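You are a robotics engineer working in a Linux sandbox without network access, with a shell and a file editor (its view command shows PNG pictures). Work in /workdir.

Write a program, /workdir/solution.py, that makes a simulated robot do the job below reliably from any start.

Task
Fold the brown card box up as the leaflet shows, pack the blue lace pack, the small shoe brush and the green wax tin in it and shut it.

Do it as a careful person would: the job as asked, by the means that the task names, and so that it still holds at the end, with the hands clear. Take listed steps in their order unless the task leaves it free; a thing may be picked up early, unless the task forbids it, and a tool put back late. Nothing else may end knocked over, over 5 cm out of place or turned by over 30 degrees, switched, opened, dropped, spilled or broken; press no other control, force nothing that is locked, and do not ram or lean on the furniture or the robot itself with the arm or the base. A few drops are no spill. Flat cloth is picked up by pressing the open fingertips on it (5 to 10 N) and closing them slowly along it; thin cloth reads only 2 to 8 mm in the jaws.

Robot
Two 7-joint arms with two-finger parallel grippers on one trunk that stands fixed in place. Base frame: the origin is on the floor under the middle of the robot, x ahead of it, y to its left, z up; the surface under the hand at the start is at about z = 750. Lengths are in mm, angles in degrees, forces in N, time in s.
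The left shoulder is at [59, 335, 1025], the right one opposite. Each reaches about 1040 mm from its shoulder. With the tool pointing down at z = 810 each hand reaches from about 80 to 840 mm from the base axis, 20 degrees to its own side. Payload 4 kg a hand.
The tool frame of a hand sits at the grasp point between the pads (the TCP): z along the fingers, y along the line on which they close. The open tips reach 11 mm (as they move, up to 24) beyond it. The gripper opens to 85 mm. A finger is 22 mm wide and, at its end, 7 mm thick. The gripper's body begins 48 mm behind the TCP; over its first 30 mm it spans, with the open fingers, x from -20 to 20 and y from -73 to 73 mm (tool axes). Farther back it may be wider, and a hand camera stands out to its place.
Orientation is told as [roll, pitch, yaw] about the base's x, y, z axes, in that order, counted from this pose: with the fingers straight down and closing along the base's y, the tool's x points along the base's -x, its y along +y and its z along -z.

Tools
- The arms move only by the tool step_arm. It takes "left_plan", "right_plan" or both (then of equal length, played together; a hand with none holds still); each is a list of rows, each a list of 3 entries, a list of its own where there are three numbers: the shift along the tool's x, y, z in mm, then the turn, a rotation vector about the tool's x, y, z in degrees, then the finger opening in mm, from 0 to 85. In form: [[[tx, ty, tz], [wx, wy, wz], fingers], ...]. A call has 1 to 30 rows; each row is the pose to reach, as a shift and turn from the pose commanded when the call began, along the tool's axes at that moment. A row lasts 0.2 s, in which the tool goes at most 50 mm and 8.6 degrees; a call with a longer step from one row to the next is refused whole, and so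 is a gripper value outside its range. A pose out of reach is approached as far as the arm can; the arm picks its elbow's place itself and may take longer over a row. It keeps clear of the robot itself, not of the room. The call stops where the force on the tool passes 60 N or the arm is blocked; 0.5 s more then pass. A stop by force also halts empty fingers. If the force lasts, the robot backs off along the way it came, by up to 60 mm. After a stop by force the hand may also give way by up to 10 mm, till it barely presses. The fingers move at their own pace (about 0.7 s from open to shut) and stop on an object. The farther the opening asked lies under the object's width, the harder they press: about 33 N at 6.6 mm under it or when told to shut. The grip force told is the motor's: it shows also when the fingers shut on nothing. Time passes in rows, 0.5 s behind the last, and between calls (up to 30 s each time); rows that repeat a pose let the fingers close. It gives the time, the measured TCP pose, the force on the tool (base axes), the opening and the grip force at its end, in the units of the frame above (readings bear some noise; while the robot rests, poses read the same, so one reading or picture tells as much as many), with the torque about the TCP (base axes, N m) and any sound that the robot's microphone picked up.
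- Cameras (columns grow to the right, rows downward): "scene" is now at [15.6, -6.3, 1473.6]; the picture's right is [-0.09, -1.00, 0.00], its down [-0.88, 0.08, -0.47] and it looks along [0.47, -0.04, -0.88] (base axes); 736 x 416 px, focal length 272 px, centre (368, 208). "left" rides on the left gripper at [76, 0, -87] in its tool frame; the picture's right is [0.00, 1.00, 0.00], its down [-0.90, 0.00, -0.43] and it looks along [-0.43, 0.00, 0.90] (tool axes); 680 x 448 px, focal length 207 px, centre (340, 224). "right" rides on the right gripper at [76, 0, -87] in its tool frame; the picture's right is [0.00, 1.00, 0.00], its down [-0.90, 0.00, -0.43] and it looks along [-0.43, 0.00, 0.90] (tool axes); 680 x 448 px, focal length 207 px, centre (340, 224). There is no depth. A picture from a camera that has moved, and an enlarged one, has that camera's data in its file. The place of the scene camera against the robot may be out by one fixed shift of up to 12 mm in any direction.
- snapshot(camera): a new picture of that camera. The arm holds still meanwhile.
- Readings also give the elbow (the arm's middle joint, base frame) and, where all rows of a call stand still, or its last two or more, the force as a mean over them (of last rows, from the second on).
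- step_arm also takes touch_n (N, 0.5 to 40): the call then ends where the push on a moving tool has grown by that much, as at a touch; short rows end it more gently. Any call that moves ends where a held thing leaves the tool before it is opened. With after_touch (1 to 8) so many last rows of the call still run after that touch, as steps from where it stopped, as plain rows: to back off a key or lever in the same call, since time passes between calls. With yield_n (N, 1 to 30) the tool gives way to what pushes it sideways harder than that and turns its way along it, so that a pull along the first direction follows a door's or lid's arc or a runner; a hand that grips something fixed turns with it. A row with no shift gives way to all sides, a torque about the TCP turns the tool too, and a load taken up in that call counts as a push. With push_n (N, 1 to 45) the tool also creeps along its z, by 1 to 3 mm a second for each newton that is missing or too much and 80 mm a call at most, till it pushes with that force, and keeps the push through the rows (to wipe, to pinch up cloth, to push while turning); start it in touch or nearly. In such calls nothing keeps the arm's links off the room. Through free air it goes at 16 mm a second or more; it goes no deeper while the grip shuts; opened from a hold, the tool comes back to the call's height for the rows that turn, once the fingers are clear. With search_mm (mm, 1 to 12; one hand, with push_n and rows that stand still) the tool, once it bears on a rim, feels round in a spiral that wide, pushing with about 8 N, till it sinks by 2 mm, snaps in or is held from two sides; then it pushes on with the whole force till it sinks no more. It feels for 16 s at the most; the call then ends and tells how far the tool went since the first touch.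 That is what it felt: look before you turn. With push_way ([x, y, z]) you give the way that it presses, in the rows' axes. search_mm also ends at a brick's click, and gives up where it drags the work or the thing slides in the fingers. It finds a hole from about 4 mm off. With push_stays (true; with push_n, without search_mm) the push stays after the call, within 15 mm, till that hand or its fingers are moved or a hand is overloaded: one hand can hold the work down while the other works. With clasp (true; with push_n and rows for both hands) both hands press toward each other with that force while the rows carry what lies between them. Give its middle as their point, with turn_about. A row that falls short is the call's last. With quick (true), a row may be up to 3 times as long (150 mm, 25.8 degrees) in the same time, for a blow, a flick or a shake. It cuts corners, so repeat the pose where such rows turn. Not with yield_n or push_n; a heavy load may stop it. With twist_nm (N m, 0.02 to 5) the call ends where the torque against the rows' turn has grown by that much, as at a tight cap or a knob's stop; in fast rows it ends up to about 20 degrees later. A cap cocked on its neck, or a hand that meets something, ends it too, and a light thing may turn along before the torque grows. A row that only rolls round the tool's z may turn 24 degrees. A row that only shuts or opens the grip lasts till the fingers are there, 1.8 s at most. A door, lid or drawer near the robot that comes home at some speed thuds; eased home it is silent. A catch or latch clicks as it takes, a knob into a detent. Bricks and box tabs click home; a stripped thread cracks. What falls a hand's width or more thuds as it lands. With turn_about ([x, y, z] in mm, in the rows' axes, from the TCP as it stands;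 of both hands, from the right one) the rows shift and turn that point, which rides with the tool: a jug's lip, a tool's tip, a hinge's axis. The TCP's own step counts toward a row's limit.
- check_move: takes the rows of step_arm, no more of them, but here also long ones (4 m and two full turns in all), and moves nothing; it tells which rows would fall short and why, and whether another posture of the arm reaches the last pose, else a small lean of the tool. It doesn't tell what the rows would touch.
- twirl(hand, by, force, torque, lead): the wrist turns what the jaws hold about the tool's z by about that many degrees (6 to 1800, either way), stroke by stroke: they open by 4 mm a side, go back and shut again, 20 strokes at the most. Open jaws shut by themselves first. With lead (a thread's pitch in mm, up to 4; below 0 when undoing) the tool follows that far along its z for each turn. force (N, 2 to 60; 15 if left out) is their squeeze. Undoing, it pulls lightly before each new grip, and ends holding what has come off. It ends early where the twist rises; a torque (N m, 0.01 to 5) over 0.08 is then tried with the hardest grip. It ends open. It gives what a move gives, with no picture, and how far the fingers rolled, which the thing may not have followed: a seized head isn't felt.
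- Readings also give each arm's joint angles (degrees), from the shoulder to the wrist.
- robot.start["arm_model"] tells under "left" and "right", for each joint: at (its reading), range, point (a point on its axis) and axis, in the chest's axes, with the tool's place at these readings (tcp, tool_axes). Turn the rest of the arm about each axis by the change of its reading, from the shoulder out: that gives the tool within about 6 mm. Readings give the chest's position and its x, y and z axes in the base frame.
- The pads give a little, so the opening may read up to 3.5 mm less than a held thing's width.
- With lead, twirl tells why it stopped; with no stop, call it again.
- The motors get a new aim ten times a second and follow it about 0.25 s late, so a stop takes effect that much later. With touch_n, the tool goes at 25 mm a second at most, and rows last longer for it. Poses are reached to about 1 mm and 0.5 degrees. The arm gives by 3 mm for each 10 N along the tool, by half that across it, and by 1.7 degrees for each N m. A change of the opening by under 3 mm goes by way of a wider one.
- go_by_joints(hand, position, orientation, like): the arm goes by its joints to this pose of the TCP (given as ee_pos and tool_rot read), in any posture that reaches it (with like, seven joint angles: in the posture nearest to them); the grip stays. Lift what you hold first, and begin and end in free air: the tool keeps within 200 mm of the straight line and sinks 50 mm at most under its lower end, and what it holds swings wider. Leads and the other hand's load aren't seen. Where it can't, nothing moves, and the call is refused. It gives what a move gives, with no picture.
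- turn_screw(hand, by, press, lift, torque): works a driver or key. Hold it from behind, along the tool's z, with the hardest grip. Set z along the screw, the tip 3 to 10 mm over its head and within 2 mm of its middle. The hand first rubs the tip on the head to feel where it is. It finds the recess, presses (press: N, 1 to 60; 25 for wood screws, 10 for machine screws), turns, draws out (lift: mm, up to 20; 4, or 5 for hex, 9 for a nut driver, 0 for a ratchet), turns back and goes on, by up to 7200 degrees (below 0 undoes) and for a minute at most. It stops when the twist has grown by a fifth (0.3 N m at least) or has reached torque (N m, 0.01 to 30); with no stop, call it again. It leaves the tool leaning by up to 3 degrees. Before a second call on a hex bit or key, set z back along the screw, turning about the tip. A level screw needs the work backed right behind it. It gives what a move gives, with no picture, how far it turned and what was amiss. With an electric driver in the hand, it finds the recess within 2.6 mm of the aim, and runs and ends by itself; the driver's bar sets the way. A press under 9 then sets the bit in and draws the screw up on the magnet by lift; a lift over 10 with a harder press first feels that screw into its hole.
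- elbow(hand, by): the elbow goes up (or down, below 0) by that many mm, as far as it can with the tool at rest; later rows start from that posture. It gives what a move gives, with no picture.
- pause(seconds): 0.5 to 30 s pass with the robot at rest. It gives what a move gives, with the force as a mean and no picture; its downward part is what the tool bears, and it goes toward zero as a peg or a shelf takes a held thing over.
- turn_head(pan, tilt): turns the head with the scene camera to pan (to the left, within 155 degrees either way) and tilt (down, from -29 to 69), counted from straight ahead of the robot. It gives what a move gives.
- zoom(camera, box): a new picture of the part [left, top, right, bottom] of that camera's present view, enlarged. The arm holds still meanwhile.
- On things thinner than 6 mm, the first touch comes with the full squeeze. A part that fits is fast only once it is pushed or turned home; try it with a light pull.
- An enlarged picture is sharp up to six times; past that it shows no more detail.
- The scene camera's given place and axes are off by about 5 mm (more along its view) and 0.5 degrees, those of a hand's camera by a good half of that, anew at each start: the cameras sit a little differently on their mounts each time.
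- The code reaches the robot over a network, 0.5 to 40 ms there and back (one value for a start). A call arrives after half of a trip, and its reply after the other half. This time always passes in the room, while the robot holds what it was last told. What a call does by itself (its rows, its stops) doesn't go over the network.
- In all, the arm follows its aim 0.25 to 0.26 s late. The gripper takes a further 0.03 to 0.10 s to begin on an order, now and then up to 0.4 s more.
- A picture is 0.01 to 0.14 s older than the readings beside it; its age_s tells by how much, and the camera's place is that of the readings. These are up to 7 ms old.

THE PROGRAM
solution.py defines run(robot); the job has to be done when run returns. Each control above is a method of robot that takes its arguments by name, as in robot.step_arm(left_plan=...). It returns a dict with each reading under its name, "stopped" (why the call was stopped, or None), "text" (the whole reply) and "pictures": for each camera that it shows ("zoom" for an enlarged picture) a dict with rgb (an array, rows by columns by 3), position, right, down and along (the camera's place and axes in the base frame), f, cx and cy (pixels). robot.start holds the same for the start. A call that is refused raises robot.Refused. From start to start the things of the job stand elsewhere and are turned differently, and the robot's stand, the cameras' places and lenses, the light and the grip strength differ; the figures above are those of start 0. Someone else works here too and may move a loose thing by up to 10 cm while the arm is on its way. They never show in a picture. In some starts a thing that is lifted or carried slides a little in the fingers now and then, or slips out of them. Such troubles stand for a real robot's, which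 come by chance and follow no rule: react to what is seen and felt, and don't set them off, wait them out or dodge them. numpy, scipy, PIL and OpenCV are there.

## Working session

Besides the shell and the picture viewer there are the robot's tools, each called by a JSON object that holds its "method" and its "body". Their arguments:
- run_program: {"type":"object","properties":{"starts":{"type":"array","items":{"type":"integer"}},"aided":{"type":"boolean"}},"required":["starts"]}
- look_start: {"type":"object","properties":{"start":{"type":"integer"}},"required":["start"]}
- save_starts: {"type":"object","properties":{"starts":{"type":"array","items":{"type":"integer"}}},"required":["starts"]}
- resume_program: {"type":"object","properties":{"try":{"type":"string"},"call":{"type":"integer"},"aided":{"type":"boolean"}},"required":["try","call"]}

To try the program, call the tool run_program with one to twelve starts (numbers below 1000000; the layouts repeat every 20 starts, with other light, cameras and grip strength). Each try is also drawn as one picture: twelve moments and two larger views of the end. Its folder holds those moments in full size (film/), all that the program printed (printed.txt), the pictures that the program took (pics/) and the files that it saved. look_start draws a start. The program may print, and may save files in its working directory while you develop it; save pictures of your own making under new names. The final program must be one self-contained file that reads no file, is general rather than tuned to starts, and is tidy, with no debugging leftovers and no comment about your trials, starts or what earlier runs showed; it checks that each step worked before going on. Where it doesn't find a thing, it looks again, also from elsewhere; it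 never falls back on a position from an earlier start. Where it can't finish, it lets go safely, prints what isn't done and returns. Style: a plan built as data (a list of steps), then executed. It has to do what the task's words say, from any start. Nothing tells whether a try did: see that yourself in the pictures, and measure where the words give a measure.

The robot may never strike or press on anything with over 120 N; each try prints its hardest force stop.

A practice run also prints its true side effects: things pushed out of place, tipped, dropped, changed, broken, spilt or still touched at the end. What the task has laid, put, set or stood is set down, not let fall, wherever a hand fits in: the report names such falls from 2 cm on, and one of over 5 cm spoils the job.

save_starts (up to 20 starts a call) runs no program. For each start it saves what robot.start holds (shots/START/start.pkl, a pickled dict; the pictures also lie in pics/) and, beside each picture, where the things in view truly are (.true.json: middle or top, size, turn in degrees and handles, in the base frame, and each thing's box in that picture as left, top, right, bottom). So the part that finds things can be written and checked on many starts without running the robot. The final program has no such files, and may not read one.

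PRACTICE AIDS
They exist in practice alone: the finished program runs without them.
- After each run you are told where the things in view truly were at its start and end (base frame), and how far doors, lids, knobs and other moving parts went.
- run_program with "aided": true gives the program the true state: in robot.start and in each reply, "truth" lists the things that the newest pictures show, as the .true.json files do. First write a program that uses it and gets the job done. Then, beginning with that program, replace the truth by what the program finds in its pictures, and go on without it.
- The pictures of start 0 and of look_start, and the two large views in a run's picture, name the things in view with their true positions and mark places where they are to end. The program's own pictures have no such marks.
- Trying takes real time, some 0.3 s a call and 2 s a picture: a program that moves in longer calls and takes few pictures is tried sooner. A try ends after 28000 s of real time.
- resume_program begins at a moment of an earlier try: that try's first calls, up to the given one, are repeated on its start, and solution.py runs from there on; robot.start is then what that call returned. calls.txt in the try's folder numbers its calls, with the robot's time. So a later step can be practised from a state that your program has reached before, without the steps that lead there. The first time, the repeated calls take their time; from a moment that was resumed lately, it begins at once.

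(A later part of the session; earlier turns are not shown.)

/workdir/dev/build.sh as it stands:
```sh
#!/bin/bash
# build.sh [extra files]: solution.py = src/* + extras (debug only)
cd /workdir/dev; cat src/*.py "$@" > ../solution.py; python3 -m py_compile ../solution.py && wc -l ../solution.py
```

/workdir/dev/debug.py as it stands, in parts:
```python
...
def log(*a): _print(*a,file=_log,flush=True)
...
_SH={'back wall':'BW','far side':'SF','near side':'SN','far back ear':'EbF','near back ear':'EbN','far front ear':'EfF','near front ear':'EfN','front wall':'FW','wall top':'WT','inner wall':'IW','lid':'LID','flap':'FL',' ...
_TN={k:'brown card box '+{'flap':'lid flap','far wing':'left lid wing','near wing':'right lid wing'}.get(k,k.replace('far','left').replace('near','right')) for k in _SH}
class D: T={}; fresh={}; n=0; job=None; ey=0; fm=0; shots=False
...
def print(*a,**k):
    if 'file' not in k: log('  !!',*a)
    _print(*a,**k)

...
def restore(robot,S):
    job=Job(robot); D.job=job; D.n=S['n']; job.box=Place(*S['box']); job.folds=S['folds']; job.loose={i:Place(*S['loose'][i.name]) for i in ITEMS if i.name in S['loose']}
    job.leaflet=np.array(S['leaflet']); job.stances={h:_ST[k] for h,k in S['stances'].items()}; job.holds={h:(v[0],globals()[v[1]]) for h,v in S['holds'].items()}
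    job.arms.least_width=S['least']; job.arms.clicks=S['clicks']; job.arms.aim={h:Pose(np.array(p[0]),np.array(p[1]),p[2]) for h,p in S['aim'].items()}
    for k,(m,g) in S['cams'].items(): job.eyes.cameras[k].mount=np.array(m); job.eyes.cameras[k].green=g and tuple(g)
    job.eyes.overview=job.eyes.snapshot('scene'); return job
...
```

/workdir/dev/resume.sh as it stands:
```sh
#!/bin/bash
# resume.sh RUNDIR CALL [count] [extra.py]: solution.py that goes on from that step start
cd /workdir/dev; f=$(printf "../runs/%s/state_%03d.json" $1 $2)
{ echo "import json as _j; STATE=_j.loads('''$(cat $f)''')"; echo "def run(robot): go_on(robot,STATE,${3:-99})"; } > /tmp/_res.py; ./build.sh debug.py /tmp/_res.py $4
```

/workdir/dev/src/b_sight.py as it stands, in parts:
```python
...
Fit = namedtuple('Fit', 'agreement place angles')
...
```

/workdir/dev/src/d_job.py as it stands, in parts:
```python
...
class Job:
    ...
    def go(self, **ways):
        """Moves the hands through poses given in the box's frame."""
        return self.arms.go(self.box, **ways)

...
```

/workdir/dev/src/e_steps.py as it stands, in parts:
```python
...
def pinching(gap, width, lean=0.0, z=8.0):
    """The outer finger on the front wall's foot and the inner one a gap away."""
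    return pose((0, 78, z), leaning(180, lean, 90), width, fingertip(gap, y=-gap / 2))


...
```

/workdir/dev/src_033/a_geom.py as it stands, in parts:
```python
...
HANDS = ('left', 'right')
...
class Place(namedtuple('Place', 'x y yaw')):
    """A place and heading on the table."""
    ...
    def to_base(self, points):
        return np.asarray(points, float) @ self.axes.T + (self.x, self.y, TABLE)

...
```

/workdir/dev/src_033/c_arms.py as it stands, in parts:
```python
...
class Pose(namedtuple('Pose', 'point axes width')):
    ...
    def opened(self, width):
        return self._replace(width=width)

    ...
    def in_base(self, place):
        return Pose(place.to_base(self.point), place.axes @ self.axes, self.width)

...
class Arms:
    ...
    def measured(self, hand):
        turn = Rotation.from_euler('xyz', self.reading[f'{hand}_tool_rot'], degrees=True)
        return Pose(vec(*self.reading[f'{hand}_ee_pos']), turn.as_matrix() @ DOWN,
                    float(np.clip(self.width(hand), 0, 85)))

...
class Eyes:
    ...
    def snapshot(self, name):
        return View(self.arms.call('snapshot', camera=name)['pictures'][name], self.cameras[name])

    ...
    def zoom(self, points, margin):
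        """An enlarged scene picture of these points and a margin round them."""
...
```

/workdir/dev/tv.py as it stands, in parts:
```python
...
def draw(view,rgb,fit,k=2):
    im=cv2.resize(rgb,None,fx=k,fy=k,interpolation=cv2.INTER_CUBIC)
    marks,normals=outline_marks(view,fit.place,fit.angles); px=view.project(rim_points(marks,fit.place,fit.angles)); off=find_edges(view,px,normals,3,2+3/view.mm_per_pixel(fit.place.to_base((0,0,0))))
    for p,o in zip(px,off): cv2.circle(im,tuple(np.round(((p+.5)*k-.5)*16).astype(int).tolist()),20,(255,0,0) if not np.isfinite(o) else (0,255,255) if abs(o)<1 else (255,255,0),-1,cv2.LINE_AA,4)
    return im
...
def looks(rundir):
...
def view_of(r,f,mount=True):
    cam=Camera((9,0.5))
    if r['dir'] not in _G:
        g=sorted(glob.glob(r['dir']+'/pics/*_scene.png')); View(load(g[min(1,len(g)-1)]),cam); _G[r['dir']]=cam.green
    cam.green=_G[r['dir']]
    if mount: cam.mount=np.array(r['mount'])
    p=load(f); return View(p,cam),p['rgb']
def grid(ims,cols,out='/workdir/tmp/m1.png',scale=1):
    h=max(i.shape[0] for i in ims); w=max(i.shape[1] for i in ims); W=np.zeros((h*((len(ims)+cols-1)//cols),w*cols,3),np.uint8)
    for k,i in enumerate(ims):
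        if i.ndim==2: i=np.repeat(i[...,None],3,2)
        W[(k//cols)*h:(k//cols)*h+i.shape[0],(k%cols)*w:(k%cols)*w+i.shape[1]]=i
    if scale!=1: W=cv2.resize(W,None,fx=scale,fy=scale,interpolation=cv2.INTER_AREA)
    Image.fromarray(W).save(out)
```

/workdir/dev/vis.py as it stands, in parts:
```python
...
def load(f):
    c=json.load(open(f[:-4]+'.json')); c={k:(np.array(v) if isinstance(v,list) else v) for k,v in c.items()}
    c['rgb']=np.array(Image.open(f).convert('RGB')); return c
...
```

```bash
cd /workdir; head -40 runs/035_start144/log.txt | cut -c1-140 | grep -v item; echo ...; awk '/^== fold the front ears/{p=1} p' runs/035_start144/log.txt | head -14 | cut -c1-190
```

```text
== find the blank and the things #0
   #1 survey t=4 R[420 -381 190] F[0 1 1] w85.4 e373 [-55 22 -51 105 8 61 92]
   #2 survey t=6 L[400 350 250] F[-1 0 1] w85.4 e348 [-14 7 -12 104 2 70 162]
     fit find_blank a0.88 [320.6 -139.0 -7.3] [5.6 -1.3 0.3] [-0.4 -0.9 -15.3 0.3 0.1 -0.1]
== ok: find the blank and the things t=7 elbow 373 force 1 L [-14 7 -12 104 2 70 162] R [-55 22 -51 105 8 62 92]
== align the cameras #7
   #8 park t=9 R[1 -221 262] F[-1 -0 0] w0.0 e348 
     fit find_blank a0.88 [320.8 -139.5 -7.3] [5.3 -0.8 0.3] [-0.1 -1.3 -14.6 0.3 0.1 -0.1]
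   #12 calibrate t=12 R[39 -67 190] F[0 -0 -1] w85.0 e349 
   #14 calibrate t=18 R[-22 -73 189] F[-1 1 -0] w85.0 e348 
   #16 calibrate t=21 R[0 86 58] F[-0 -0 -1] w72.4 e346 
     fit <genexpr> a0.88 [320.7 -139.4 -7.3] [5.4 -0.9 0.3]
     fit <genexpr> a0.85 [320.7 -139.4 -7.3] [5.5 -0.9 0.3]
     fit calibrate a0.80 [326.8 -141.6 -7.1] [-0.8 0.5 0.1] [3.2 -5.9 -12.1 0.3 0.0 -0.3] [0.3 -2.2 -5.1 -0.1 0.2 -0.0]
== ok: align the cameras t=21 elbow 349 force 2 L [-14 7 -12 104 2 70 162] R [-15 40 -47 139 21 -7 42]
== raise the far side #18
   #19 park t=24 L[-1 238 170] F[0 0 0] w0.2 e329 
   #20 grip_slots t=25 R[0 85 60] F[0 0 0] w72.4 e329 
     fit grip_slots a0.82 [326.9 -141.7 -7.0] [-1.0 0.6 0.0]
   #22 grip_slots t=26 R[-1 84 7] F[-0 0 0] w72.4 e329 
     stopped: stopped in row 6 (right hand): the force on the tool changed by as much as was asked; the commanded pose now l
   #23 grip_slots t=28 R[1 84 -0] F[0 -0 0] w72.4 e329 
   #24 grip_slots t=30 R[-1 83 3] F[1 -2 6] w57.7 e329 
   #25 grip_slots t=31 R[-2 83 3] F[-0 0 -1] w57.7 e329 
   #26 bring_box t=33 R[43 39 3] F[1 -2 6] w57.7 e329 
  @27 look a1.00 0.1s box[376 -190 0] err[-0.7 0.9 -0.4] | 
   #28 raise_side t=35 L[157 112 101] F[-1 -0 -2] w0.2 R[-3 83 19] F[1 0 -1] w57.7 e278 
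   #29 raise_side t=36 L[155 51 41] F[0 0 -0] w0.2 R[-4 82 19] F[0 -1 0] w57.7 e225 
   #30 raise_side t=38 L[136 51 10] F[0 0 -0] w0.2 R[-4 83 19] F[0 0 -0] w57.7 e234 
   #31 raise_side t=43 L[90 53 27] F[4 -1 -0] w0.2 R[-5 83 3] F[-5 -0 14] w57.7 e243 
   #32 raise_side t=45 L[147 93 103] F[1 0 0] w0.2 R[-3 83 3] F[-2 0 13] w57.7 e266 
   #33 raise_side t=47 L[-5 243 168] F[-1 0 0] w0.2 R[-2 82 3] F[0 0 2] w57.7 e310 
  @34 look a1.00 0.2s box[374 -190 0] err[-1.4 1.2 -0.4] | SF=18/48
  !! Trying to raise the far side: the far side stands at only 18 degrees.
   #35 let_go t=48 R[-2 74 14] F[0 0 -0] w68.1 e311 
   #36 let_go t=50 R[-1 41 108] F[1 -0 -1] w68.1 e311 
   #37 park t=52 L[-2 240 169] F[0 -0 -0] w0.2 R[1 -220 265] F[1 -1 0] w0.1 e307 
...
== fold the front ears in #82
  @83 look a1.00 0.2s box[409 -191 -0] err[-2.7 1.4 0.5] | 
   #84 press_floor t=140 R[-1 -36 14] F[1 0 0] w0.0 e305 
   #85 press_floor t=141 R[-1 -37 8] F[-4 -6 28] w0.0 e305 
   #86 fold_ears t=142 L[-1 138 132] F[-1 -0 0] w0.2 R[-1 -37 8] F[-4 -5 29] w0.0 e183 
   #87 fold_ear t=144 L[-136 95 93] F[0 -0 0] w0.2 R[-1 -37 8] F[-4 -6 29] w0.0 e170 
   #88 fold_ear t=148 L[-72 60 20] F[-15 23 1] w0.2 R[8 -42 10] F[9 -4 16] w0.0 e116 
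     stopped: stopped (right hand): the force on the tool passed its limit at 60 N (the readings are from after the stop); t
   #90 fold_ear t=151 L[-6 142 104] F[-0 -1 -0] w0.2 R[9 -43 10] F[1 -0 0] w0.0 e198 
   #91 fold_ear t=153 L[121 116 84] F[1 -0 -0] w0.2 R[9 -43 10] F[0 -1 1] w0.0 e164 
  !! Trying to fold the front ears in: the left hand fell 14 mm short.
   #92 let_go t=154 R[15 -59 34] F[0 0 0] w10.3 e164 
  !! Drawing the hands back: the right hand fell 15 mm short.
   #93 park t=156 L[-5 251 170] F[0 1 -0] w0.2 R[4 -222 271] F[-1 -0 -0] w0.0 e312 
```

```bash
cd /workdir; grep -E "^  @" runs/035_start144/log.txt | head -12| cut -c1-150; for s in 141 143 146 147 150; do grep -E "^  @.*SN=.*Ef" runs/035_start$s/log.txt | head -1 | cut -c1-150;  awk '/^== fold the front ears/{p=1} p' runs/035_start$s/log.txt | grep fold_ear\ | head -2 | cut -c1-120; done; sed -n 86,92p runs/035_start144/calls.txt; python3 - <<'E'
exec(open('/workdir/dev/tv.py').read())
L={r['n']:(r,f) for r,f in looks('/workdir/runs/035_start144')}
ims=[]
for n in sorted(L):
    if n in (34,83) or 83<n<100:
        r,f=L[n]; v,rgb=view_of(r,f); ims.append(draw(v,rgb,Fit(0,Place(*r['box']),r['folds']),1)); print(n)
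grid(ims[:4],2)
E
```

```text
  @27 look a1.00 0.1s box[376 -190 0] err[-0.7 0.9 -0.4] | 
  @34 look a1.00 0.2s box[374 -190 0] err[-1.4 1.2 -0.4] | SF=18/48
  @50 look a1.00 0.3s box[376 -191 0] err[-2.1 1.4 -0.0] | SF=48/52
  @52 look a1.00 0.2s box[421 -190 0] err[-1.5 0.9 -0.0] | 
  @59 look a1.00 0.4s box[420 -190 0] err[-2.1 0.7 -0.2] | SN=52/51
  @61 look a1.00 0.2s box[408 -191 -0] err[-1.7 1.3 0.3] | 
  @65 look a1.00 0.2s box[407 -191 -0] err[-1.1 1.2 0.1] | 
  @82 look a1.00 0.9s box[409 -191 -0] err[-2.7 1.2 0.5] | SF=86/? SN=90/? EbF=-14/-12 EbN=-32/-32 EfF=-12/-12 EfN=-32/-32
  @83 look a1.00 0.2s box[409 -191 -0] err[-2.7 1.4 0.5] | 
  @96 look a1.00 1.9s box[449 -235 -3] err[-1.4 1.5 -0.3] | EfF=-12/-12 EfN=94/7
  @98 look a1.00 0.2s box[449 -235 -3] err[-1.4 1.5 -0.3] | EfN=94/7
  @102 look a1.00 0.2s box[449 -235 -3] err[-1.3 1.5 -0.3] | EfN=94/7
  @62 look a1.00 1.2s box[434 -140 -1] err[-0.5 1.2 0.4] | SF=84/? SN=90/? EbF=-14/-13 EbN=-26/-26 EfF=-12/-13 EfN=-26/-26
   #67 fold_ear t=123 L[-136 99 90] F[-0 0 -1] w0.0 R[1 -35 8] F[-3 -4 24] w0.0 e204 
   #68 fold_ear t=127 L[-58 39 26] F[1 -0 -0] w0.0 R[4 -36 8] F[1 -4 24] w0.0 e146 
  @64 look a1.00 0.9s box[433 -194 -1] err[-1.0 2.4 -0.4] | SF=84/? SN=90/90 EbF=-12/-12 EbN=-30/? EfF=-12/-12 EfN=-30/-31
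   #69 fold_ear t=121 L[-136 95 90] F[-0 -1 0] w0.0 R[1 -35 8] F[-3 -2 24] w0.0 e166 
   #70 fold_ear t=125 L[-59 38 24] F[0 1 0] w0.0 R[4 -37 8] F[0 -4 21] w0.0 e111 
  @66 look a1.00 0.9s box[417 -120 -1] err[-1.0 1.9 -0.1] | SF=86/? SN=92/91 EbF=-22/-20 EbN=-34/? EfF=-20/-19 EfN=-32/-32
   #71 fold_ear t=138 L[-136 93 89] F[-0 0 -0] w0.0 R[2 -34 8] F[-1 2 26] w0.0 e230 
   #72 fold_ear t=142 L[-59 36 24] F[1 -0 0] w0.0 R[5 -37 8] F[0 -3 24] w0.0 e174 
  @70 look a1.00 0.8s box[414 -194 -0] err[0.0 2.8 0.4] | SF=84/? SN=90/? EbF=-14/-14 EbN=-28/-28 EfF=-14/-14 EfN=-26/-28
   #75 fold_ear t=119 L[-131 99 90] F[1 0 0] w0.0 R[1 -35 8] F[-5 -4 26] w0.0 e164 
   #76 fold_ear t=123 L[-61 37 25] F[0 -0 1] w0.0 R[5 -36 8] F[-1 -4 23] w0.0 e104 
  @64 look a1.00 1.0s box[433 -118 -0] err[-1.7 2.3 0.4] | SF=84/? SN=92/? EbF=-16/-14 EbN=-36/-35 EfF=-14/-14 EfN=-34/-35
   #69 fold_ear t=135 L[-138 93 91] F[-0 -0 -1] w0.0 R[0 -34 8] F[-2 -3 20] w0.0 e205 
   #70 fold_ear t=139 L[-58 38 23] F[0 0 -0] w0.0 R[2 -34 8] F[-1 -3 21] w0.0 e153 
86 142.5 s step_arm
87 144.0 s step_arm
88 148.2 s step_arm
89 148.7 s pause
90 151.2 s step_arm
91 152.6 s step_arm
92 154.1 s step_arm
34
83
96
98
```

View /workdir/runs/035_start144/film.png

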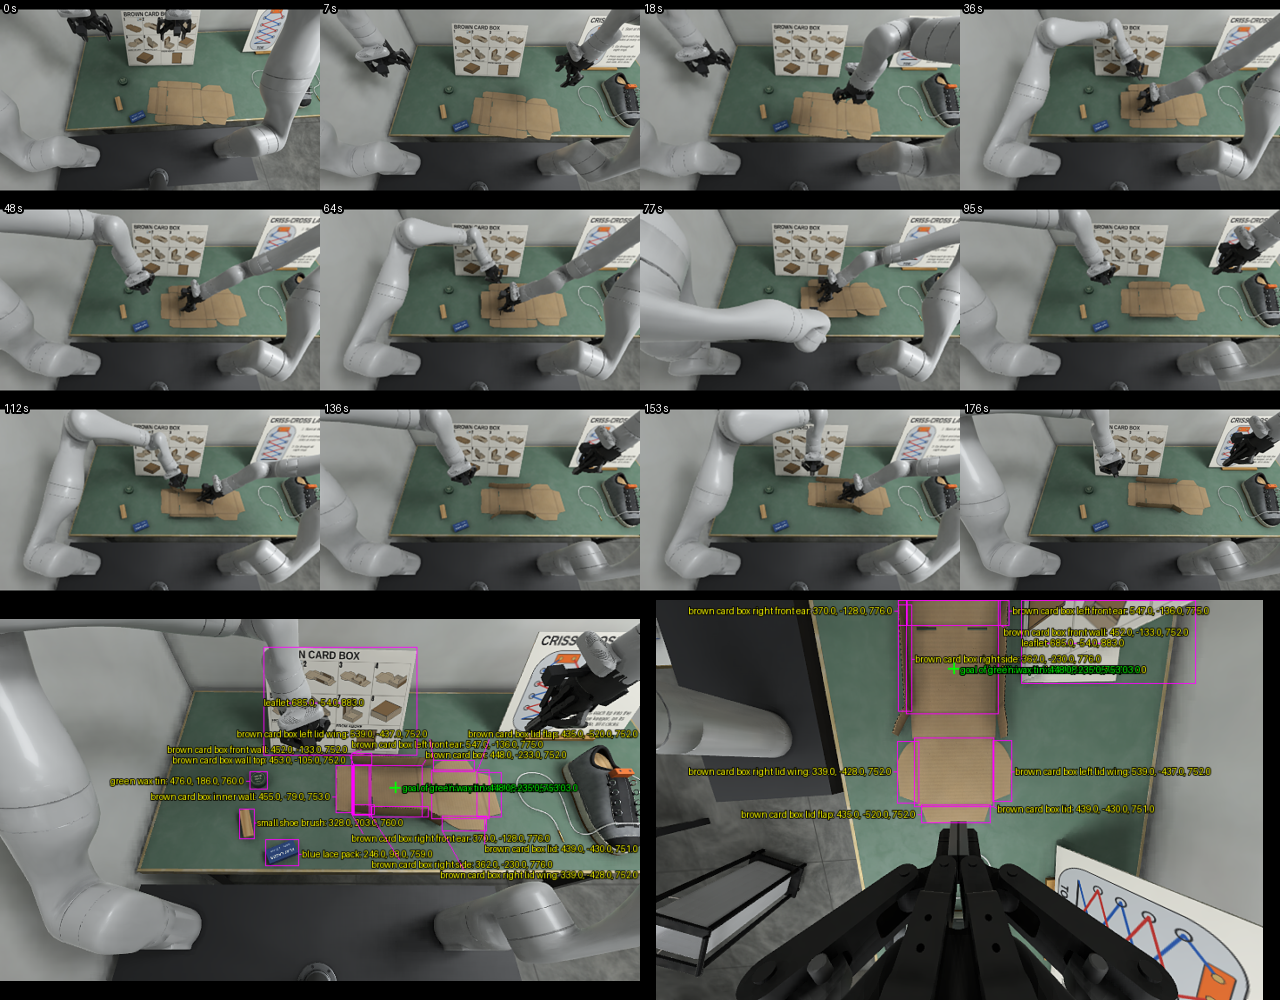

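```bash
cd /workdir; for d in runs/035_start1*; do echo -n "${d: -3}: "; awk '/^== roll the front/{p=1} /leave_side/{p=0} p' $d/log.txt | awk '/pinch_front/{match($0,/ w[0-9.]+/); printf "%s",substr($0,RSTART,RLENGTH)} /press_tabs/{printf " P"} /heard/{printf " CLICK"} /leave/{exit}' | cut -c1-150; echo; done; awk '/^== raise the back/{p=1} /only 2 /{p=0} p' runs/035_start147/log.txt | cut -c1-150 | grep -vE "park|take_stance"; echo; awk '/^== raise the back/{p=1} /^== ok: raise the back/{p=0} p' runs/035_start145/log.txt | cut -c1-150 | grep -E "raise_back|@"
```

```text
140:  w23.9 w22.2 w19.5 w13.7 w9.7 w26.0 w26.0 P P P P P P P P P

141:  w24.3 w22.8 w20.3 w18.1 w17.1 w11.1 w11.7 w13.9 w9.8 w25.9 w25.9 P CLICK P P

142:  w22.6 w20.7 w19.6 w18.7 w17.8 w10.7 w12.5 w14.5 w9.1 w26.4 w26.4 P CLICK P P

143:  w24.5 w22.6 w21.3 w19.5 w18.3 w12.6 w12.6 w15.1 w9.3 w26.1 w26.1 P CLICK P P

144: 
145:  w23.9 w22.4 w20.6 w19.8 w19.5 w15.5 w13.3 w14.7 w9.3 w26.4 w26.4 P CLICK P P

146:  w23.5 w22.3 w20.6 w20.5 w20.1 w16.1 w13.3 w14.5 w9.2 w26.2 w26.2 P CLICK P P

147:  w24.7 w23.2 w21.2 w17.7 w16.2 w11.3 w12.6 w15.9 w9.7 w26.6 w26.6 P CLICK P P

148:  w23.2 w22.0 w19.5 w12.6 w9.7 w26.0 w26.0 P CLICK P P

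149:  w24.2 w22.4 w22.1 w21.4 w21.4 w17.6 w14.2 w15.0 w9.8 w26.5 w26.5 P CLICK P P

150:  w24.0 w22.7 w21.6 w21.6 w20.7 w17.5 w13.7 w14.7 w9.2 w26.3 w26.3 P CLICK P P

151:  w25.0 w23.9 w22.3 w21.9 w21.9 w19.5 w17.2 w15.3 w13.5 w11.1 w12.8 w15.4 w9.6 w26.5 w26.5 P CLICK P P

== raise the back wall #130
   #131 grip_wall t=229 L[-7 73 67] F[0 -0 -0] w30.2 e54 
   #132 grip_wall t=232 L[-5 73 12] F[0 -1 1] w9.6 e42 
   #133 bring_box t=234 L[39 186 12] F[-1 0 1] w9.6 e95 
  @134 look a1.00 0.2s box[478 -85 3] err[-1.2 2.3 0.8] | WT=81/87 IW=99/94
   #137 raise_back t=241 L[-5 76 12] F[0 0 0] w9.6 R[-0 -324 73] F[1 -0 -1] w0.1 e96 
   #138 raise_back t=242 L[-6 74 13] F[1 0 0] w9.6 R[0 -321 6] F[1 -0 0] w0.1 e119 
   #139 raise_back t=247 L[-4 74 12] F[1 2 6] w9.0 R[1 -33 203] F[-1 0 -1] w0.1 e95 
   #141 raise_back t=253 L[-4 73 12] F[1 2 8] w9.0 R[1 -251 223] F[1 -1 0] w0.1 e92 
  @143 look a0.95 0.3s box[479 -85 2] err[-1.2 0.5 1.3] | BW=18/3 WT=81/87 IW=99/94
  !! Trying to raise the back wall: the back wall stands at only 18 degrees.
   #144 let_go t=255 L[-7 73 27] F[-0 1 1] w19.5 e98 
   #145 let_go t=257 L[-7 73 132] F[-0 0 -0] w19.3 e127 
   #147 grip_wall t=260 L[-7 75 66] F[1 -0 0] w29.9 e105 
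   #148 grip_wall t=263 L[-6 73 13] F[-0 -0 0] w9.7 e90 
   #149 bring_box t=264 L[-7 76 13] F[-0 0 -0] w9.7 e90 
  @150 look a0.93 0.2s box[478 -84 4] err[-1.7 1.5 0.2] | WT=81/86 IW=99/94
   #151 raise_back t=266 L[-3 75 13] F[-0 -0 -1] w9.7 R[-0 -326 73] F[1 0 1] w0.1 e90 
   #152 raise_back t=267 L[-4 74 15] F[1 -0 -0] w9.7 R[0 -320 6] F[0 0 0] w0.1 e115 
   #153 raise_back t=271 L[-4 72 12] F[-1 1 5] w9.2 R[2 -32 205] F[-0 -0 0] w0.1 e87 
   #155 raise_back t=276 L[-4 72 12] F[-0 0 6] w9.2 R[2 -251 224] F[0 -1 0] w0.1 e87 
  @157 look a0.93 0.4s box[477 -88 4] err[-1.0 1.8 -0.1] | BW=2/3 WT=81/86 IW=99/94

  @128 look a1.00 0.2s box[480 -71 4] err[-0.8 0.9 0.1] | WT=81/86 IW=99/95
   #131 raise_back t=233 L[-6 74 12] F[0 -1 0] w9.5 R[-0 -326 73] F[0 -0 0] w0.0 e86 
   #132 raise_back t=234 L[-6 75 13] F[1 -0 0] w9.5 R[0 -319 6] F[0 -1 -1] w0.0 e110 
   #133 raise_back t=238 L[-5 73 12] F[-0 1 6] w9.5 R[1 -31 207] F[-1 -1 0] w0.0 e83 
   #135 raise_back t=243 L[-5 73 12] F[-1 2 6] w9.5 R[-1 -251 226] F[-0 0 -0] w0.0 e82 
  @137 look a1.00 0.3s box[481 -72 4] err[-2.2 -0.1 0.2] | BW=40/39 WT=81/86 IW=99/95
```

```bash
cd /workdir; for s in 151 145; do awk '/^== shut the lid/{p=1} /stands open/{p=0} p' runs/035_start$s/log.txt | cut -c1-150 | grep -vE "park|take_stance"; done; for d in runs/035_start1*; do echo -n "${d: -3}: ";  awk '/^== pack the green/{p=1} p' $d/log.txt | grep "^  @" | head -1 | cut -c1-120; python3 - $d <<'E'
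import sys,glob,json
o={}
for f in sorted(glob.glob(sys.argv[1]+'/look_*.json')):
    r=json.load(open(f)); t=r['true']
    if t.get('lid',0)>15: break
    o.update({k:round(v) for k,v in t.items() if k in('far wing','near wing','flap','back wall','lid')}); e=r['folds']
print('   true',o,'est',{k:round(e[k]) for k in o})
E
done
```

```text
== shut the lid #247
  @249 look a1.00 0.2s box[435 -77 -0] err[-1.6 -0.9 0.1] | WT=81/87 IW=99/92 LID=12/3 FL=44/52
   #251 shut t=467 R[-0 -231 73] F[0 -0 0] w54.5 e280 
   #252 shut t=468 L[-2 70 63] F[0 -1 0] w0.1 e290 
   #253 shut t=470 L[1 68 53] F[-1 0 8] w0.1 e292 
   #254 shut t=473 R[-0 -30 133] F[0 -1 0] w53.8 e294 
   #255 shut t=475 R[2 -60 58] F[-1 -6 11] w55.9 e294 
   #256 shut t=477 L[1 52 156] F[-0 -0 1] w27.1 e276 
   #257 shut t=480 L[1 41 105] F[-1 3 2] w27.1 R[1 -60 55] F[-1 -7 14] w56.5 e264 
   #258 shut t=481 L[1 48 67] F[-1 0 2] w27.1 R[3 -58 52] F[-1 -9 30] w59.4 e267 
   #259 shut t=483 L[2 74 72] F[-4 16 7] w43.4 e138 
   #260 shut t=484 L[3 71 46] F[-0 2 2] w44.3 R[1 -55 36] F[1 -2 5] w59.1 e124 
   #262 shut t=492 R[-1 -109 106] F[1 -1 0] w54.4 e120 
   #263 shut t=494 L[2 70 105] F[0 -0 1] w44.3 e140 
  @266 look a1.00 0.4s box[436 -63 -0] err[-1.8 -0.2 0.4] | WT=81/88 IW=99/92 LID=28/22 FL=90/77 WN=90/77
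== shut the lid #243
  @245 look a1.00 0.2s box[435 -72 0] err[-2.0 -0.8 -0.3] | WT=81/85 IW=99/94 LID=11/2 FL=46/53
   #247 shut t=444 R[-0 -230 74] F[-1 -1 -0] w54.2 e280 
   #248 shut t=445 L[-1 69 64] F[0 0 0] w0.0 e292 
   #249 shut t=447 L[1 68 53] F[-1 2 10] w0.0 e291 
   #250 shut t=450 R[-1 -29 131] F[1 -1 0] w54.2 e291 
   #251 shut t=452 R[0 -59 53] F[1 -1 3] w55.0 e291 
   #252 shut t=454 L[2 51 153] F[-1 0 0] w27.0 e275 
   #253 shut t=456 L[1 44 105] F[1 3 1] w27.0 R[1 -57 49] F[-0 -4 2] w54.2 e268 
   #254 shut t=458 L[1 51 65] F[-0 4 1] w28.0 R[1 -56 40] F[1 -4 2] w54.6 e268 
   #255 shut t=459 L[1 68 69] F[0 0 -0] w44.1 e129 
   #256 shut t=461 L[1 71 44] F[-1 -0 1] w44.3 R[0 -54 32] F[0 -0 -0] w54.5 e125 
   #258 shut t=468 R[0 -107 105] F[0 -1 1] w54.5 e125 
   #259 shut t=470 L[0 70 104] F[-0 0 0] w44.2 e144 
  @262 look a1.00 0.3s box[433 -70 0] err[-1.1 0.1 -0.2] | WT=81/86 IW=99/94 LID=91/92
== ok: shut the lid t=476 elbow 292 force 12 L [32 22 25 112 -50 55 23] R [-62 32 -45 93 -15 78 25]
  !! The box is folded, packed and shut.
140:    true {'back wall': 0, 'lid': 0, 'flap': 0, 'far wing': 0, 'near wing': 0} est {'back wall': 0, 'lid': 0, 'flap': 0, 'far wing': 0, 'near wing': 0}
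141:   @225 look a1.00 0.2s box[435 -68 -0] err[-2.8 -0.6 0.1] | BW=30/37 WT=81/88 LID=10/2 FL=46/53
   true {'back wall': 37, 'lid': 2, 'flap': 53, 'far wing': 91, 'near wing': 90} est {'back wall': 30, 'lid': 10, 'flap': 46, 'far wing': 88, 'near wing': 92}
142:   @228 look a1.00 0.2s box[435 -76 0] err[-2.6 -0.5 -0.4] | BW=33/39 LID=9/2 FL=48/53
   true {'back wall': 39, 'lid': 2, 'flap': 53, 'far wing': 83, 'near wing': 99} est {'back wall': 33, 'lid': 9, 'flap': 48, 'far wing': 80, 'near wing': 102}
143:   @227 look a0.99 0.2s box[435 -125 -0] err[-2.9 0.6 0.3] | BW=30/39 WT=81/86 LID=17/4 FL=40/52
   true {'back wall': 39, 'lid': 4, 'flap': 52, 'far wing': 96, 'near wing': 97} est {'back wall': 29, 'lid': 17, 'flap': 40, 'far wing': 94, 'near wing': 100}
144:    true {'back wall': 0, 'lid': 0, 'flap': 0, 'far wing': 0, 'near wing': 0} est {'back wall': 0, 'lid': 0, 'flap': 0, 'far wing': 0, 'near wing': 0}
145:   @230 look a1.00 0.2s box[435 -72 0] err[-1.9 -0.8 -0.3] | BW=33/40 WT=81/85 LID=10/2 FL=46/53
   true {'back wall': 40, 'lid': 2, 'flap': 53, 'far wing': 95, 'near wing': 89} est {'back wall': 33, 'lid': 11, 'flap': 46, 'far wing': 92, 'near wing': 90}
146:   @229 look a1.00 0.2s box[435 -77 1] err[-2.1 -1.0 0.4] | BW=32/38 LID=11/4 FL=46/53
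   true {'back wall': 38, 'lid': 4, 'flap': 53, 'far wing': 96, 'near wing': 85} est {'back wall': 32, 'lid': 11, 'flap': 46, 'far wing': 94, 'near wing': 86}
147:    true {'back wall': 3, 'lid': 0, 'flap': 1, 'far wing': 0, 'near wing': 0} est {'back wall': 4, 'lid': 19, 'flap': 0, 'far wing': 0, 'near wing': 0}
148:   @223 look a1.00 0.2s box[445 -80 1] err[-2.1 -1.3 -0.5] | 
   true {'back wall': 38, 'lid': 3, 'flap': 53, 'far wing': 94, 'near wing': 85} est {'back wall': 36, 'lid': 4, 'flap': 52, 'far wing': 92, 'near wing': 86}
149:   @280 look a1.00 0.2s box[434 -73 -0] err[-3.3 -1.1 0.1] | BW=32/38 WT=81/86 LID=11/3 FL=46/53
   true {'back wall': 38, 'lid': 3, 'flap': 53, 'far wing': 90, 'near wing': 91} est {'back wall': 32, 'lid': 11, 'flap': 46, 'far wing': 88, 'near wing': 92}
150:   @248 look a1.00 0.2s box[434 -74 -0] err[-3.5 -0.6 0.0] | BW=31/39 WT=81/86 LID=12/3 FL=44/53
   true {'back wall': 39, 'lid': 3, 'flap': 52, 'far wing': 89, 'near wing': 83} est {'back wall': 40, 'lid': 23, 'flap': 90, 'far wing': 90, 'near wing': 90}
151:   @234 look a1.00 0.2s box[435 -77 -0] err[-1.5 -0.9 0.1] | BW=31/38 LID=12/3 FL=44/52
   true {'back wall': 38, 'lid': 3, 'flap': 52, 'far wing': 93, 'near wing': 82} est {'back wall': 31, 'lid': 12, 'flap': 44, 'far wing': 90, 'near wing': 84}
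```

```bash
cd /workdir; for s in 151 142 150; do awk '/^== fold the near wing/{p=1} /^== fold the flap/{p=0} p' runs/035_start$s/log.txt | grep -E "squeeze_wing|@.*W[NF]=" | awk 'NR%9==4||NR%9==5||NR%9==7||/@/' | sed 's/L\[[^R]*R/R/' | cut -c1-110; done; cd dev; cat > x1.py <<'E'

def run(robot):
    job=restore(robot,STATE); job.box=Place(435,-147,-1); a=job.arms
    a.aim={h:a.measured(h) for h in HANDS}; a.aim['right']=a.aim['right'].opened(0)
    a.aim['left']=pinching(13.7-5 if 0 else 10,5).in_base(job.box)
    def T(tag):
        v=job.eyes.zoom(job.box.to_base([(-90,40,0),(90,100,50)]),20); job.eyes.snapshot('left'); job.eyes.snapshot('right')
        log(tag,a.clicks,{_SH[k]:D.T[v]['now'] for k,v in _TN.items() if v in D.T and ('wall' in k or 'front' in k or 'side' in k)})
    T('start')
    job.go(left=pinching(10,26),rest=2); T('open')
    job.go(left=pinching(10,26,z=75),step=20); T('up')
E
./resume.sh 035_start140 92 1 x1.py
```

```text
   #155 squeeze_wing t=304 R[-83 -61 147] F[-3 -0 1] w27.9 e81 
   #156 squeeze_wing t=306 R[-71 -67 147] F[-9 -1 2] w13.0 e79 
   #159 squeeze_wing t=311 R[-69 -69 148] F[-8 -1 1] w11.4 e78 
  @165 look a0.93 0.4s box[477 -74 4] err[0.5 1.1 0.2] | WT=81/89 IW=99/92 WN=84/?
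   #178 squeeze_wing t=351 R[93 -213 79] F[-0 0 0] w42.6 e79 
   #179 squeeze_wing t=354 R[90 -75 157] F[-0 0 -0] w42.6 e79 
   #181 squeeze_wing t=358 R[69 -70 150] F[8 -2 3] w11.7 e85 
  @190 look a0.98 0.4s box[431 -76 0] err[-1.9 0.1 -0.0] | BW=36/41 WT=81/89 IW=99/92 WF=90/?
   #147 squeeze_wing t=279 R[-83 -61 148] F[-3 -0 0] w29.1 e90 
   #148 squeeze_wing t=281 R[-71 -68 148] F[-0 -0 0] w8.3 e91 
   #151 squeeze_wing t=286 R[-80 -61 148] F[-1 -1 1] w27.2 e92 
  @159 look a0.97 0.5s box[484 -78 4] err[-3.3 0.3 -0.2] | BW=37/41 WN=102/?
   #171 squeeze_wing t=326 R[121 -280 145] F[-0 -0 2] w43.0 e96 
   #173 squeeze_wing t=330 R[93 -74 155] F[-1 -1 0] w43.0 e96 
   #181 squeeze_wing t=346 R[89 -66 151] F[-0 -1 0] w41.6 e96 
   #182 squeeze_wing t=349 R[117 -265 161] F[-0 0 -0] w35.7 e96 
  @184 look a1.00 0.5s box[433 -77 1] err[-2.8 -0.1 -0.5] | BW=37/42 WF=80/?
   #148 squeeze_wing t=295 R[-86 -61 147] F[-3 -1 -0] w28.7 e84 
   #149 squeeze_wing t=297 R[-72 -67 147] F[-9 -1 2] w12.6 e85 
   #152 squeeze_wing t=302 R[-71 -68 148] F[-8 -2 1] w11.1 e84 
  @158 look a0.99 0.6s box[486 -71 3] err[-3.9 0.7 -0.3] | BW=36/40 WT=81/87 IW=99/94 WN=84/?
   #171 squeeze_wing t=340 R[90 -214 79] F[1 -0 -0] w42.7 e90 
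   #172 squeeze_wing t=343 R[93 -74 155] F[1 -1 -1] w42.7 e88 
   #174 squeeze_wing t=347 R[70 -68 149] F[8 -1 -0] w12.8 e87 
  @183 look a0.99 0.5s box[431 -71 -0] err[-2.9 1.8 0.1] | BW=36/41 WT=81/87 IW=99/93 WF=76/?
   #191 squeeze_wing t=377 R[123 -283 144] F[0 -0 0] w43.3 e82 
   #193 squeeze_wing t=381 R[92 -75 157] F[0 -2 -0] w43.3 e82 
   #201 squeeze_wing t=396 R[88 -63 152] F[0 -1 0] w36.3 e84 
   #202 squeeze_wing t=399 R[117 -263 161] F[-1 0 0] w36.3 e84 
  @204 look a0.99 0.5s box[432 -73 -0] err[-2.8 1.0 0.1] | WT=81/87 IW=99/94 WF=86/?
1820 ../solution.py
```

{"method": "resume_program", "body": {"try": "035_start140", "call": 108, "aided": true}}

```text
start 140: the program ran to its end; ended at 229 s after 12 calls; force stops 0; side effects: kit box left side is still touched; picture: runs/036_start140/film.png
truly, at the start (base frame, mm): brown card box middle [478.0, -141.0, 751.0], turned 169.0 degrees; blue lace pack middle [572.0, 273.0, 759.0], turned 110.0 degrees; brown card box inside top [478.0, -143.0, 753.0], turned 169.0 degrees; small shoe brush middle [479.0, 139.0, 760.0], turned -42.0 degrees; green wax tin middle [315.0, 201.0, 760.0], turned 30.0 degrees; brown card box left side middle [587.0, -161.0, 751.0], turned to 0.0 degrees (shut 90.0, open 0.0); brown card box front wall middle [497.0, -42.0, 751.0], turned to -0.0 degrees (shut 90.0, open 0.0); brown card box back wall middle [460.0, -240.0, 751.0], turned to -0.0 degrees (shut 90.0, open 0.0); brown card box left front ear middle [606.0, -61.0, 751.0], turned to -0.0 degrees (shut 90.0, open 0.0); brown card box left back ear middle [568.0, -260.0, 751.0], turned to 0.0 degrees (shut 90.0, open 0.0); brown card box wall top middle [502.0, -15.0, 751.0],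 turned to -0.0 degrees (shut 90.0, open 0.0); brown card box right side middle [370.0, -120.0, 751.0], turned to 0.0 degrees (shut 90.0, open 0.0); brown card box inner wall middle [507.0, 12.0, 751.0], turned to 0.0 degrees (shut 90.0, open 0.0); brown card box right front ear middle [389.0, -20.0, 751.0], turned to -0.0 degrees (shut 90.0, open 0.0); brown card box right back ear middle [351.0, -219.0, 751.0], turned to 0.0 degrees (shut 90.0, open 0.0); leaflet middle [776.0, -51.0, 883.0], turned -100.0 degrees
truly, at the end (base frame, mm): brown card box middle [435.0, -147.0, 751.0], turned 179.0 degrees; blue lace pack middle [572.0, 273.0, 759.0], turned 110.0 degrees; brown card box inside top [435.0, -148.0, 753.0], turned 179.0 degrees; small shoe brush middle [479.0, 139.0, 760.0], turned -42.0 degrees; green wax tin middle [315.0, 201.0, 760.0], turned 30.0 degrees; brown card box left back ear middle [494.0, -222.0, 776.0], turned to 86.6 degrees (shut 90.0, open 0.0); brown card box wall top middle [436.0, -73.0, 801.0], turned to 69.8 degrees (shut 90.0, open 0.0); brown card box left side middle [522.0, -148.0, 776.0], turned to 89.0 degrees (shut 90.0, open 0.0); brown card box inner wall middle [436.0, -77.0, 778.0], turned to 108.4 degrees (shut 90.0, open 0.0); brown card box front wall middle [436.0, -70.0, 776.0], turned to 89.8 degrees (shut 90.0, open 0.0); brown card box left front ear middle [493.0, -74.0, 776.0], turned to 89.6 degrees (shut 90.0, open 0.0); brown card box right front ear middle [379.0, -72.0, 775.0], turned to 89.6 degrees (shut 90.0, open 0.0); brown card box back wall middle [433.0, -247.0, 752.0], turned to 0.1 degrees (shut 90.0, open 0.0); brown card box right side middle [348.0, -145.0, 776.0], turned to 90.2 degrees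 (shut 90.0, open 0.0); brown card box right back ear middle [374.0, -221.0, 775.0], turned to 86.1 degrees (shut 90.0, open 0.0); brown card box left lid wing middle [532.0, -347.0, 752.0], turned to 0.4 degrees (shut 90.0, open 0.0)
truly, parts that move: brown card box left side turns from 90 (shut) to 0 (open) degrees: 0 at the start, 0 to 146.6 on the way, 89 at the end; brown card box front wall turns from 90 (shut) to 0 (open) degrees: -0 at the start, -0 to 90.7 on the way, 89.8 at the end; brown card box back wall turns from 90 (shut) to 0 (open) degrees: -0 at the start, -0.9 to 1.4 on the way, 0.1 at the end; brown card box left front ear turns from 90 (shut) to 0 (open) degrees: -0 at the start, -27.9 to 153.1 on the way, 89.6 at the end; brown card box left back ear turns from 90 (shut) to 0 (open) degrees: 0 at the start, -27.9 to 155.9 on the way, 86.6 at the end; brown card box wall top turns from 90 (shut) to 0 (open) degrees: -0 at the start, -0 to 96.6 on the way, 69.8 at the end; brown card box right side turns from 90 (shut) to 0 (open) degrees: 0 at the start, 0 to 155.3 on the way, 90.2 at the end; brown card box inner wall turns from 90 (shut) to 0 (open) degrees: 0 at the start, 0 to 110.6 on the way, 108.4 at the end
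```

```bash
cd /workdir; cut -c1-160 runs/036_start140/log.txt; ls runs/036_start140/pics | grep png | tr '\n' ' '; python3 - <<'E'
exec(open('/workdir/dev/tv.py').read())
fs=sorted(glob.glob('/workdir/runs/036_start140/pics/*_zoom.png'))
L={r['n']:(r,f) for r,f in looks('/workdir/runs/035_start147')}
grid([load(fs[-1])['rgb'],load(L[134][1])['rgb']],2)
E
```

```text
start 0 {'BW': 0.1, 'SF': 89.1, 'SN': 90.2, 'EfF': 89.6, 'EfN': 89.6, 'FW': 90.0, 'WT': 69.4, 'IW': 110.6}
   #97 run t=227 L[2 73 13] F[-0 -0 -0] w25.8 e53 
open 0 {'BW': 0.1, 'SF': 89.0, 'SN': 90.2, 'EfF': 89.6, 'EfN': 89.6, 'FW': 89.8, 'WT': 69.8, 'IW': 108.4}
   #101 run t=229 L[-0 73 74] F[0 1 -1] w25.8 e72 
up 0 {'BW': 0.1, 'SF': 89.0, 'SN': 90.2, 'EfF': 89.6, 'EfN': 89.6, 'FW': 89.8, 'WT': 69.8, 'IW': 108.4}
136_scene.png 137_zoom.png 138_left.png 139_right.png 141_zoom.png 142_left.png 143_right.png 145_zoom.png 146_left.png 147_right.png 
```

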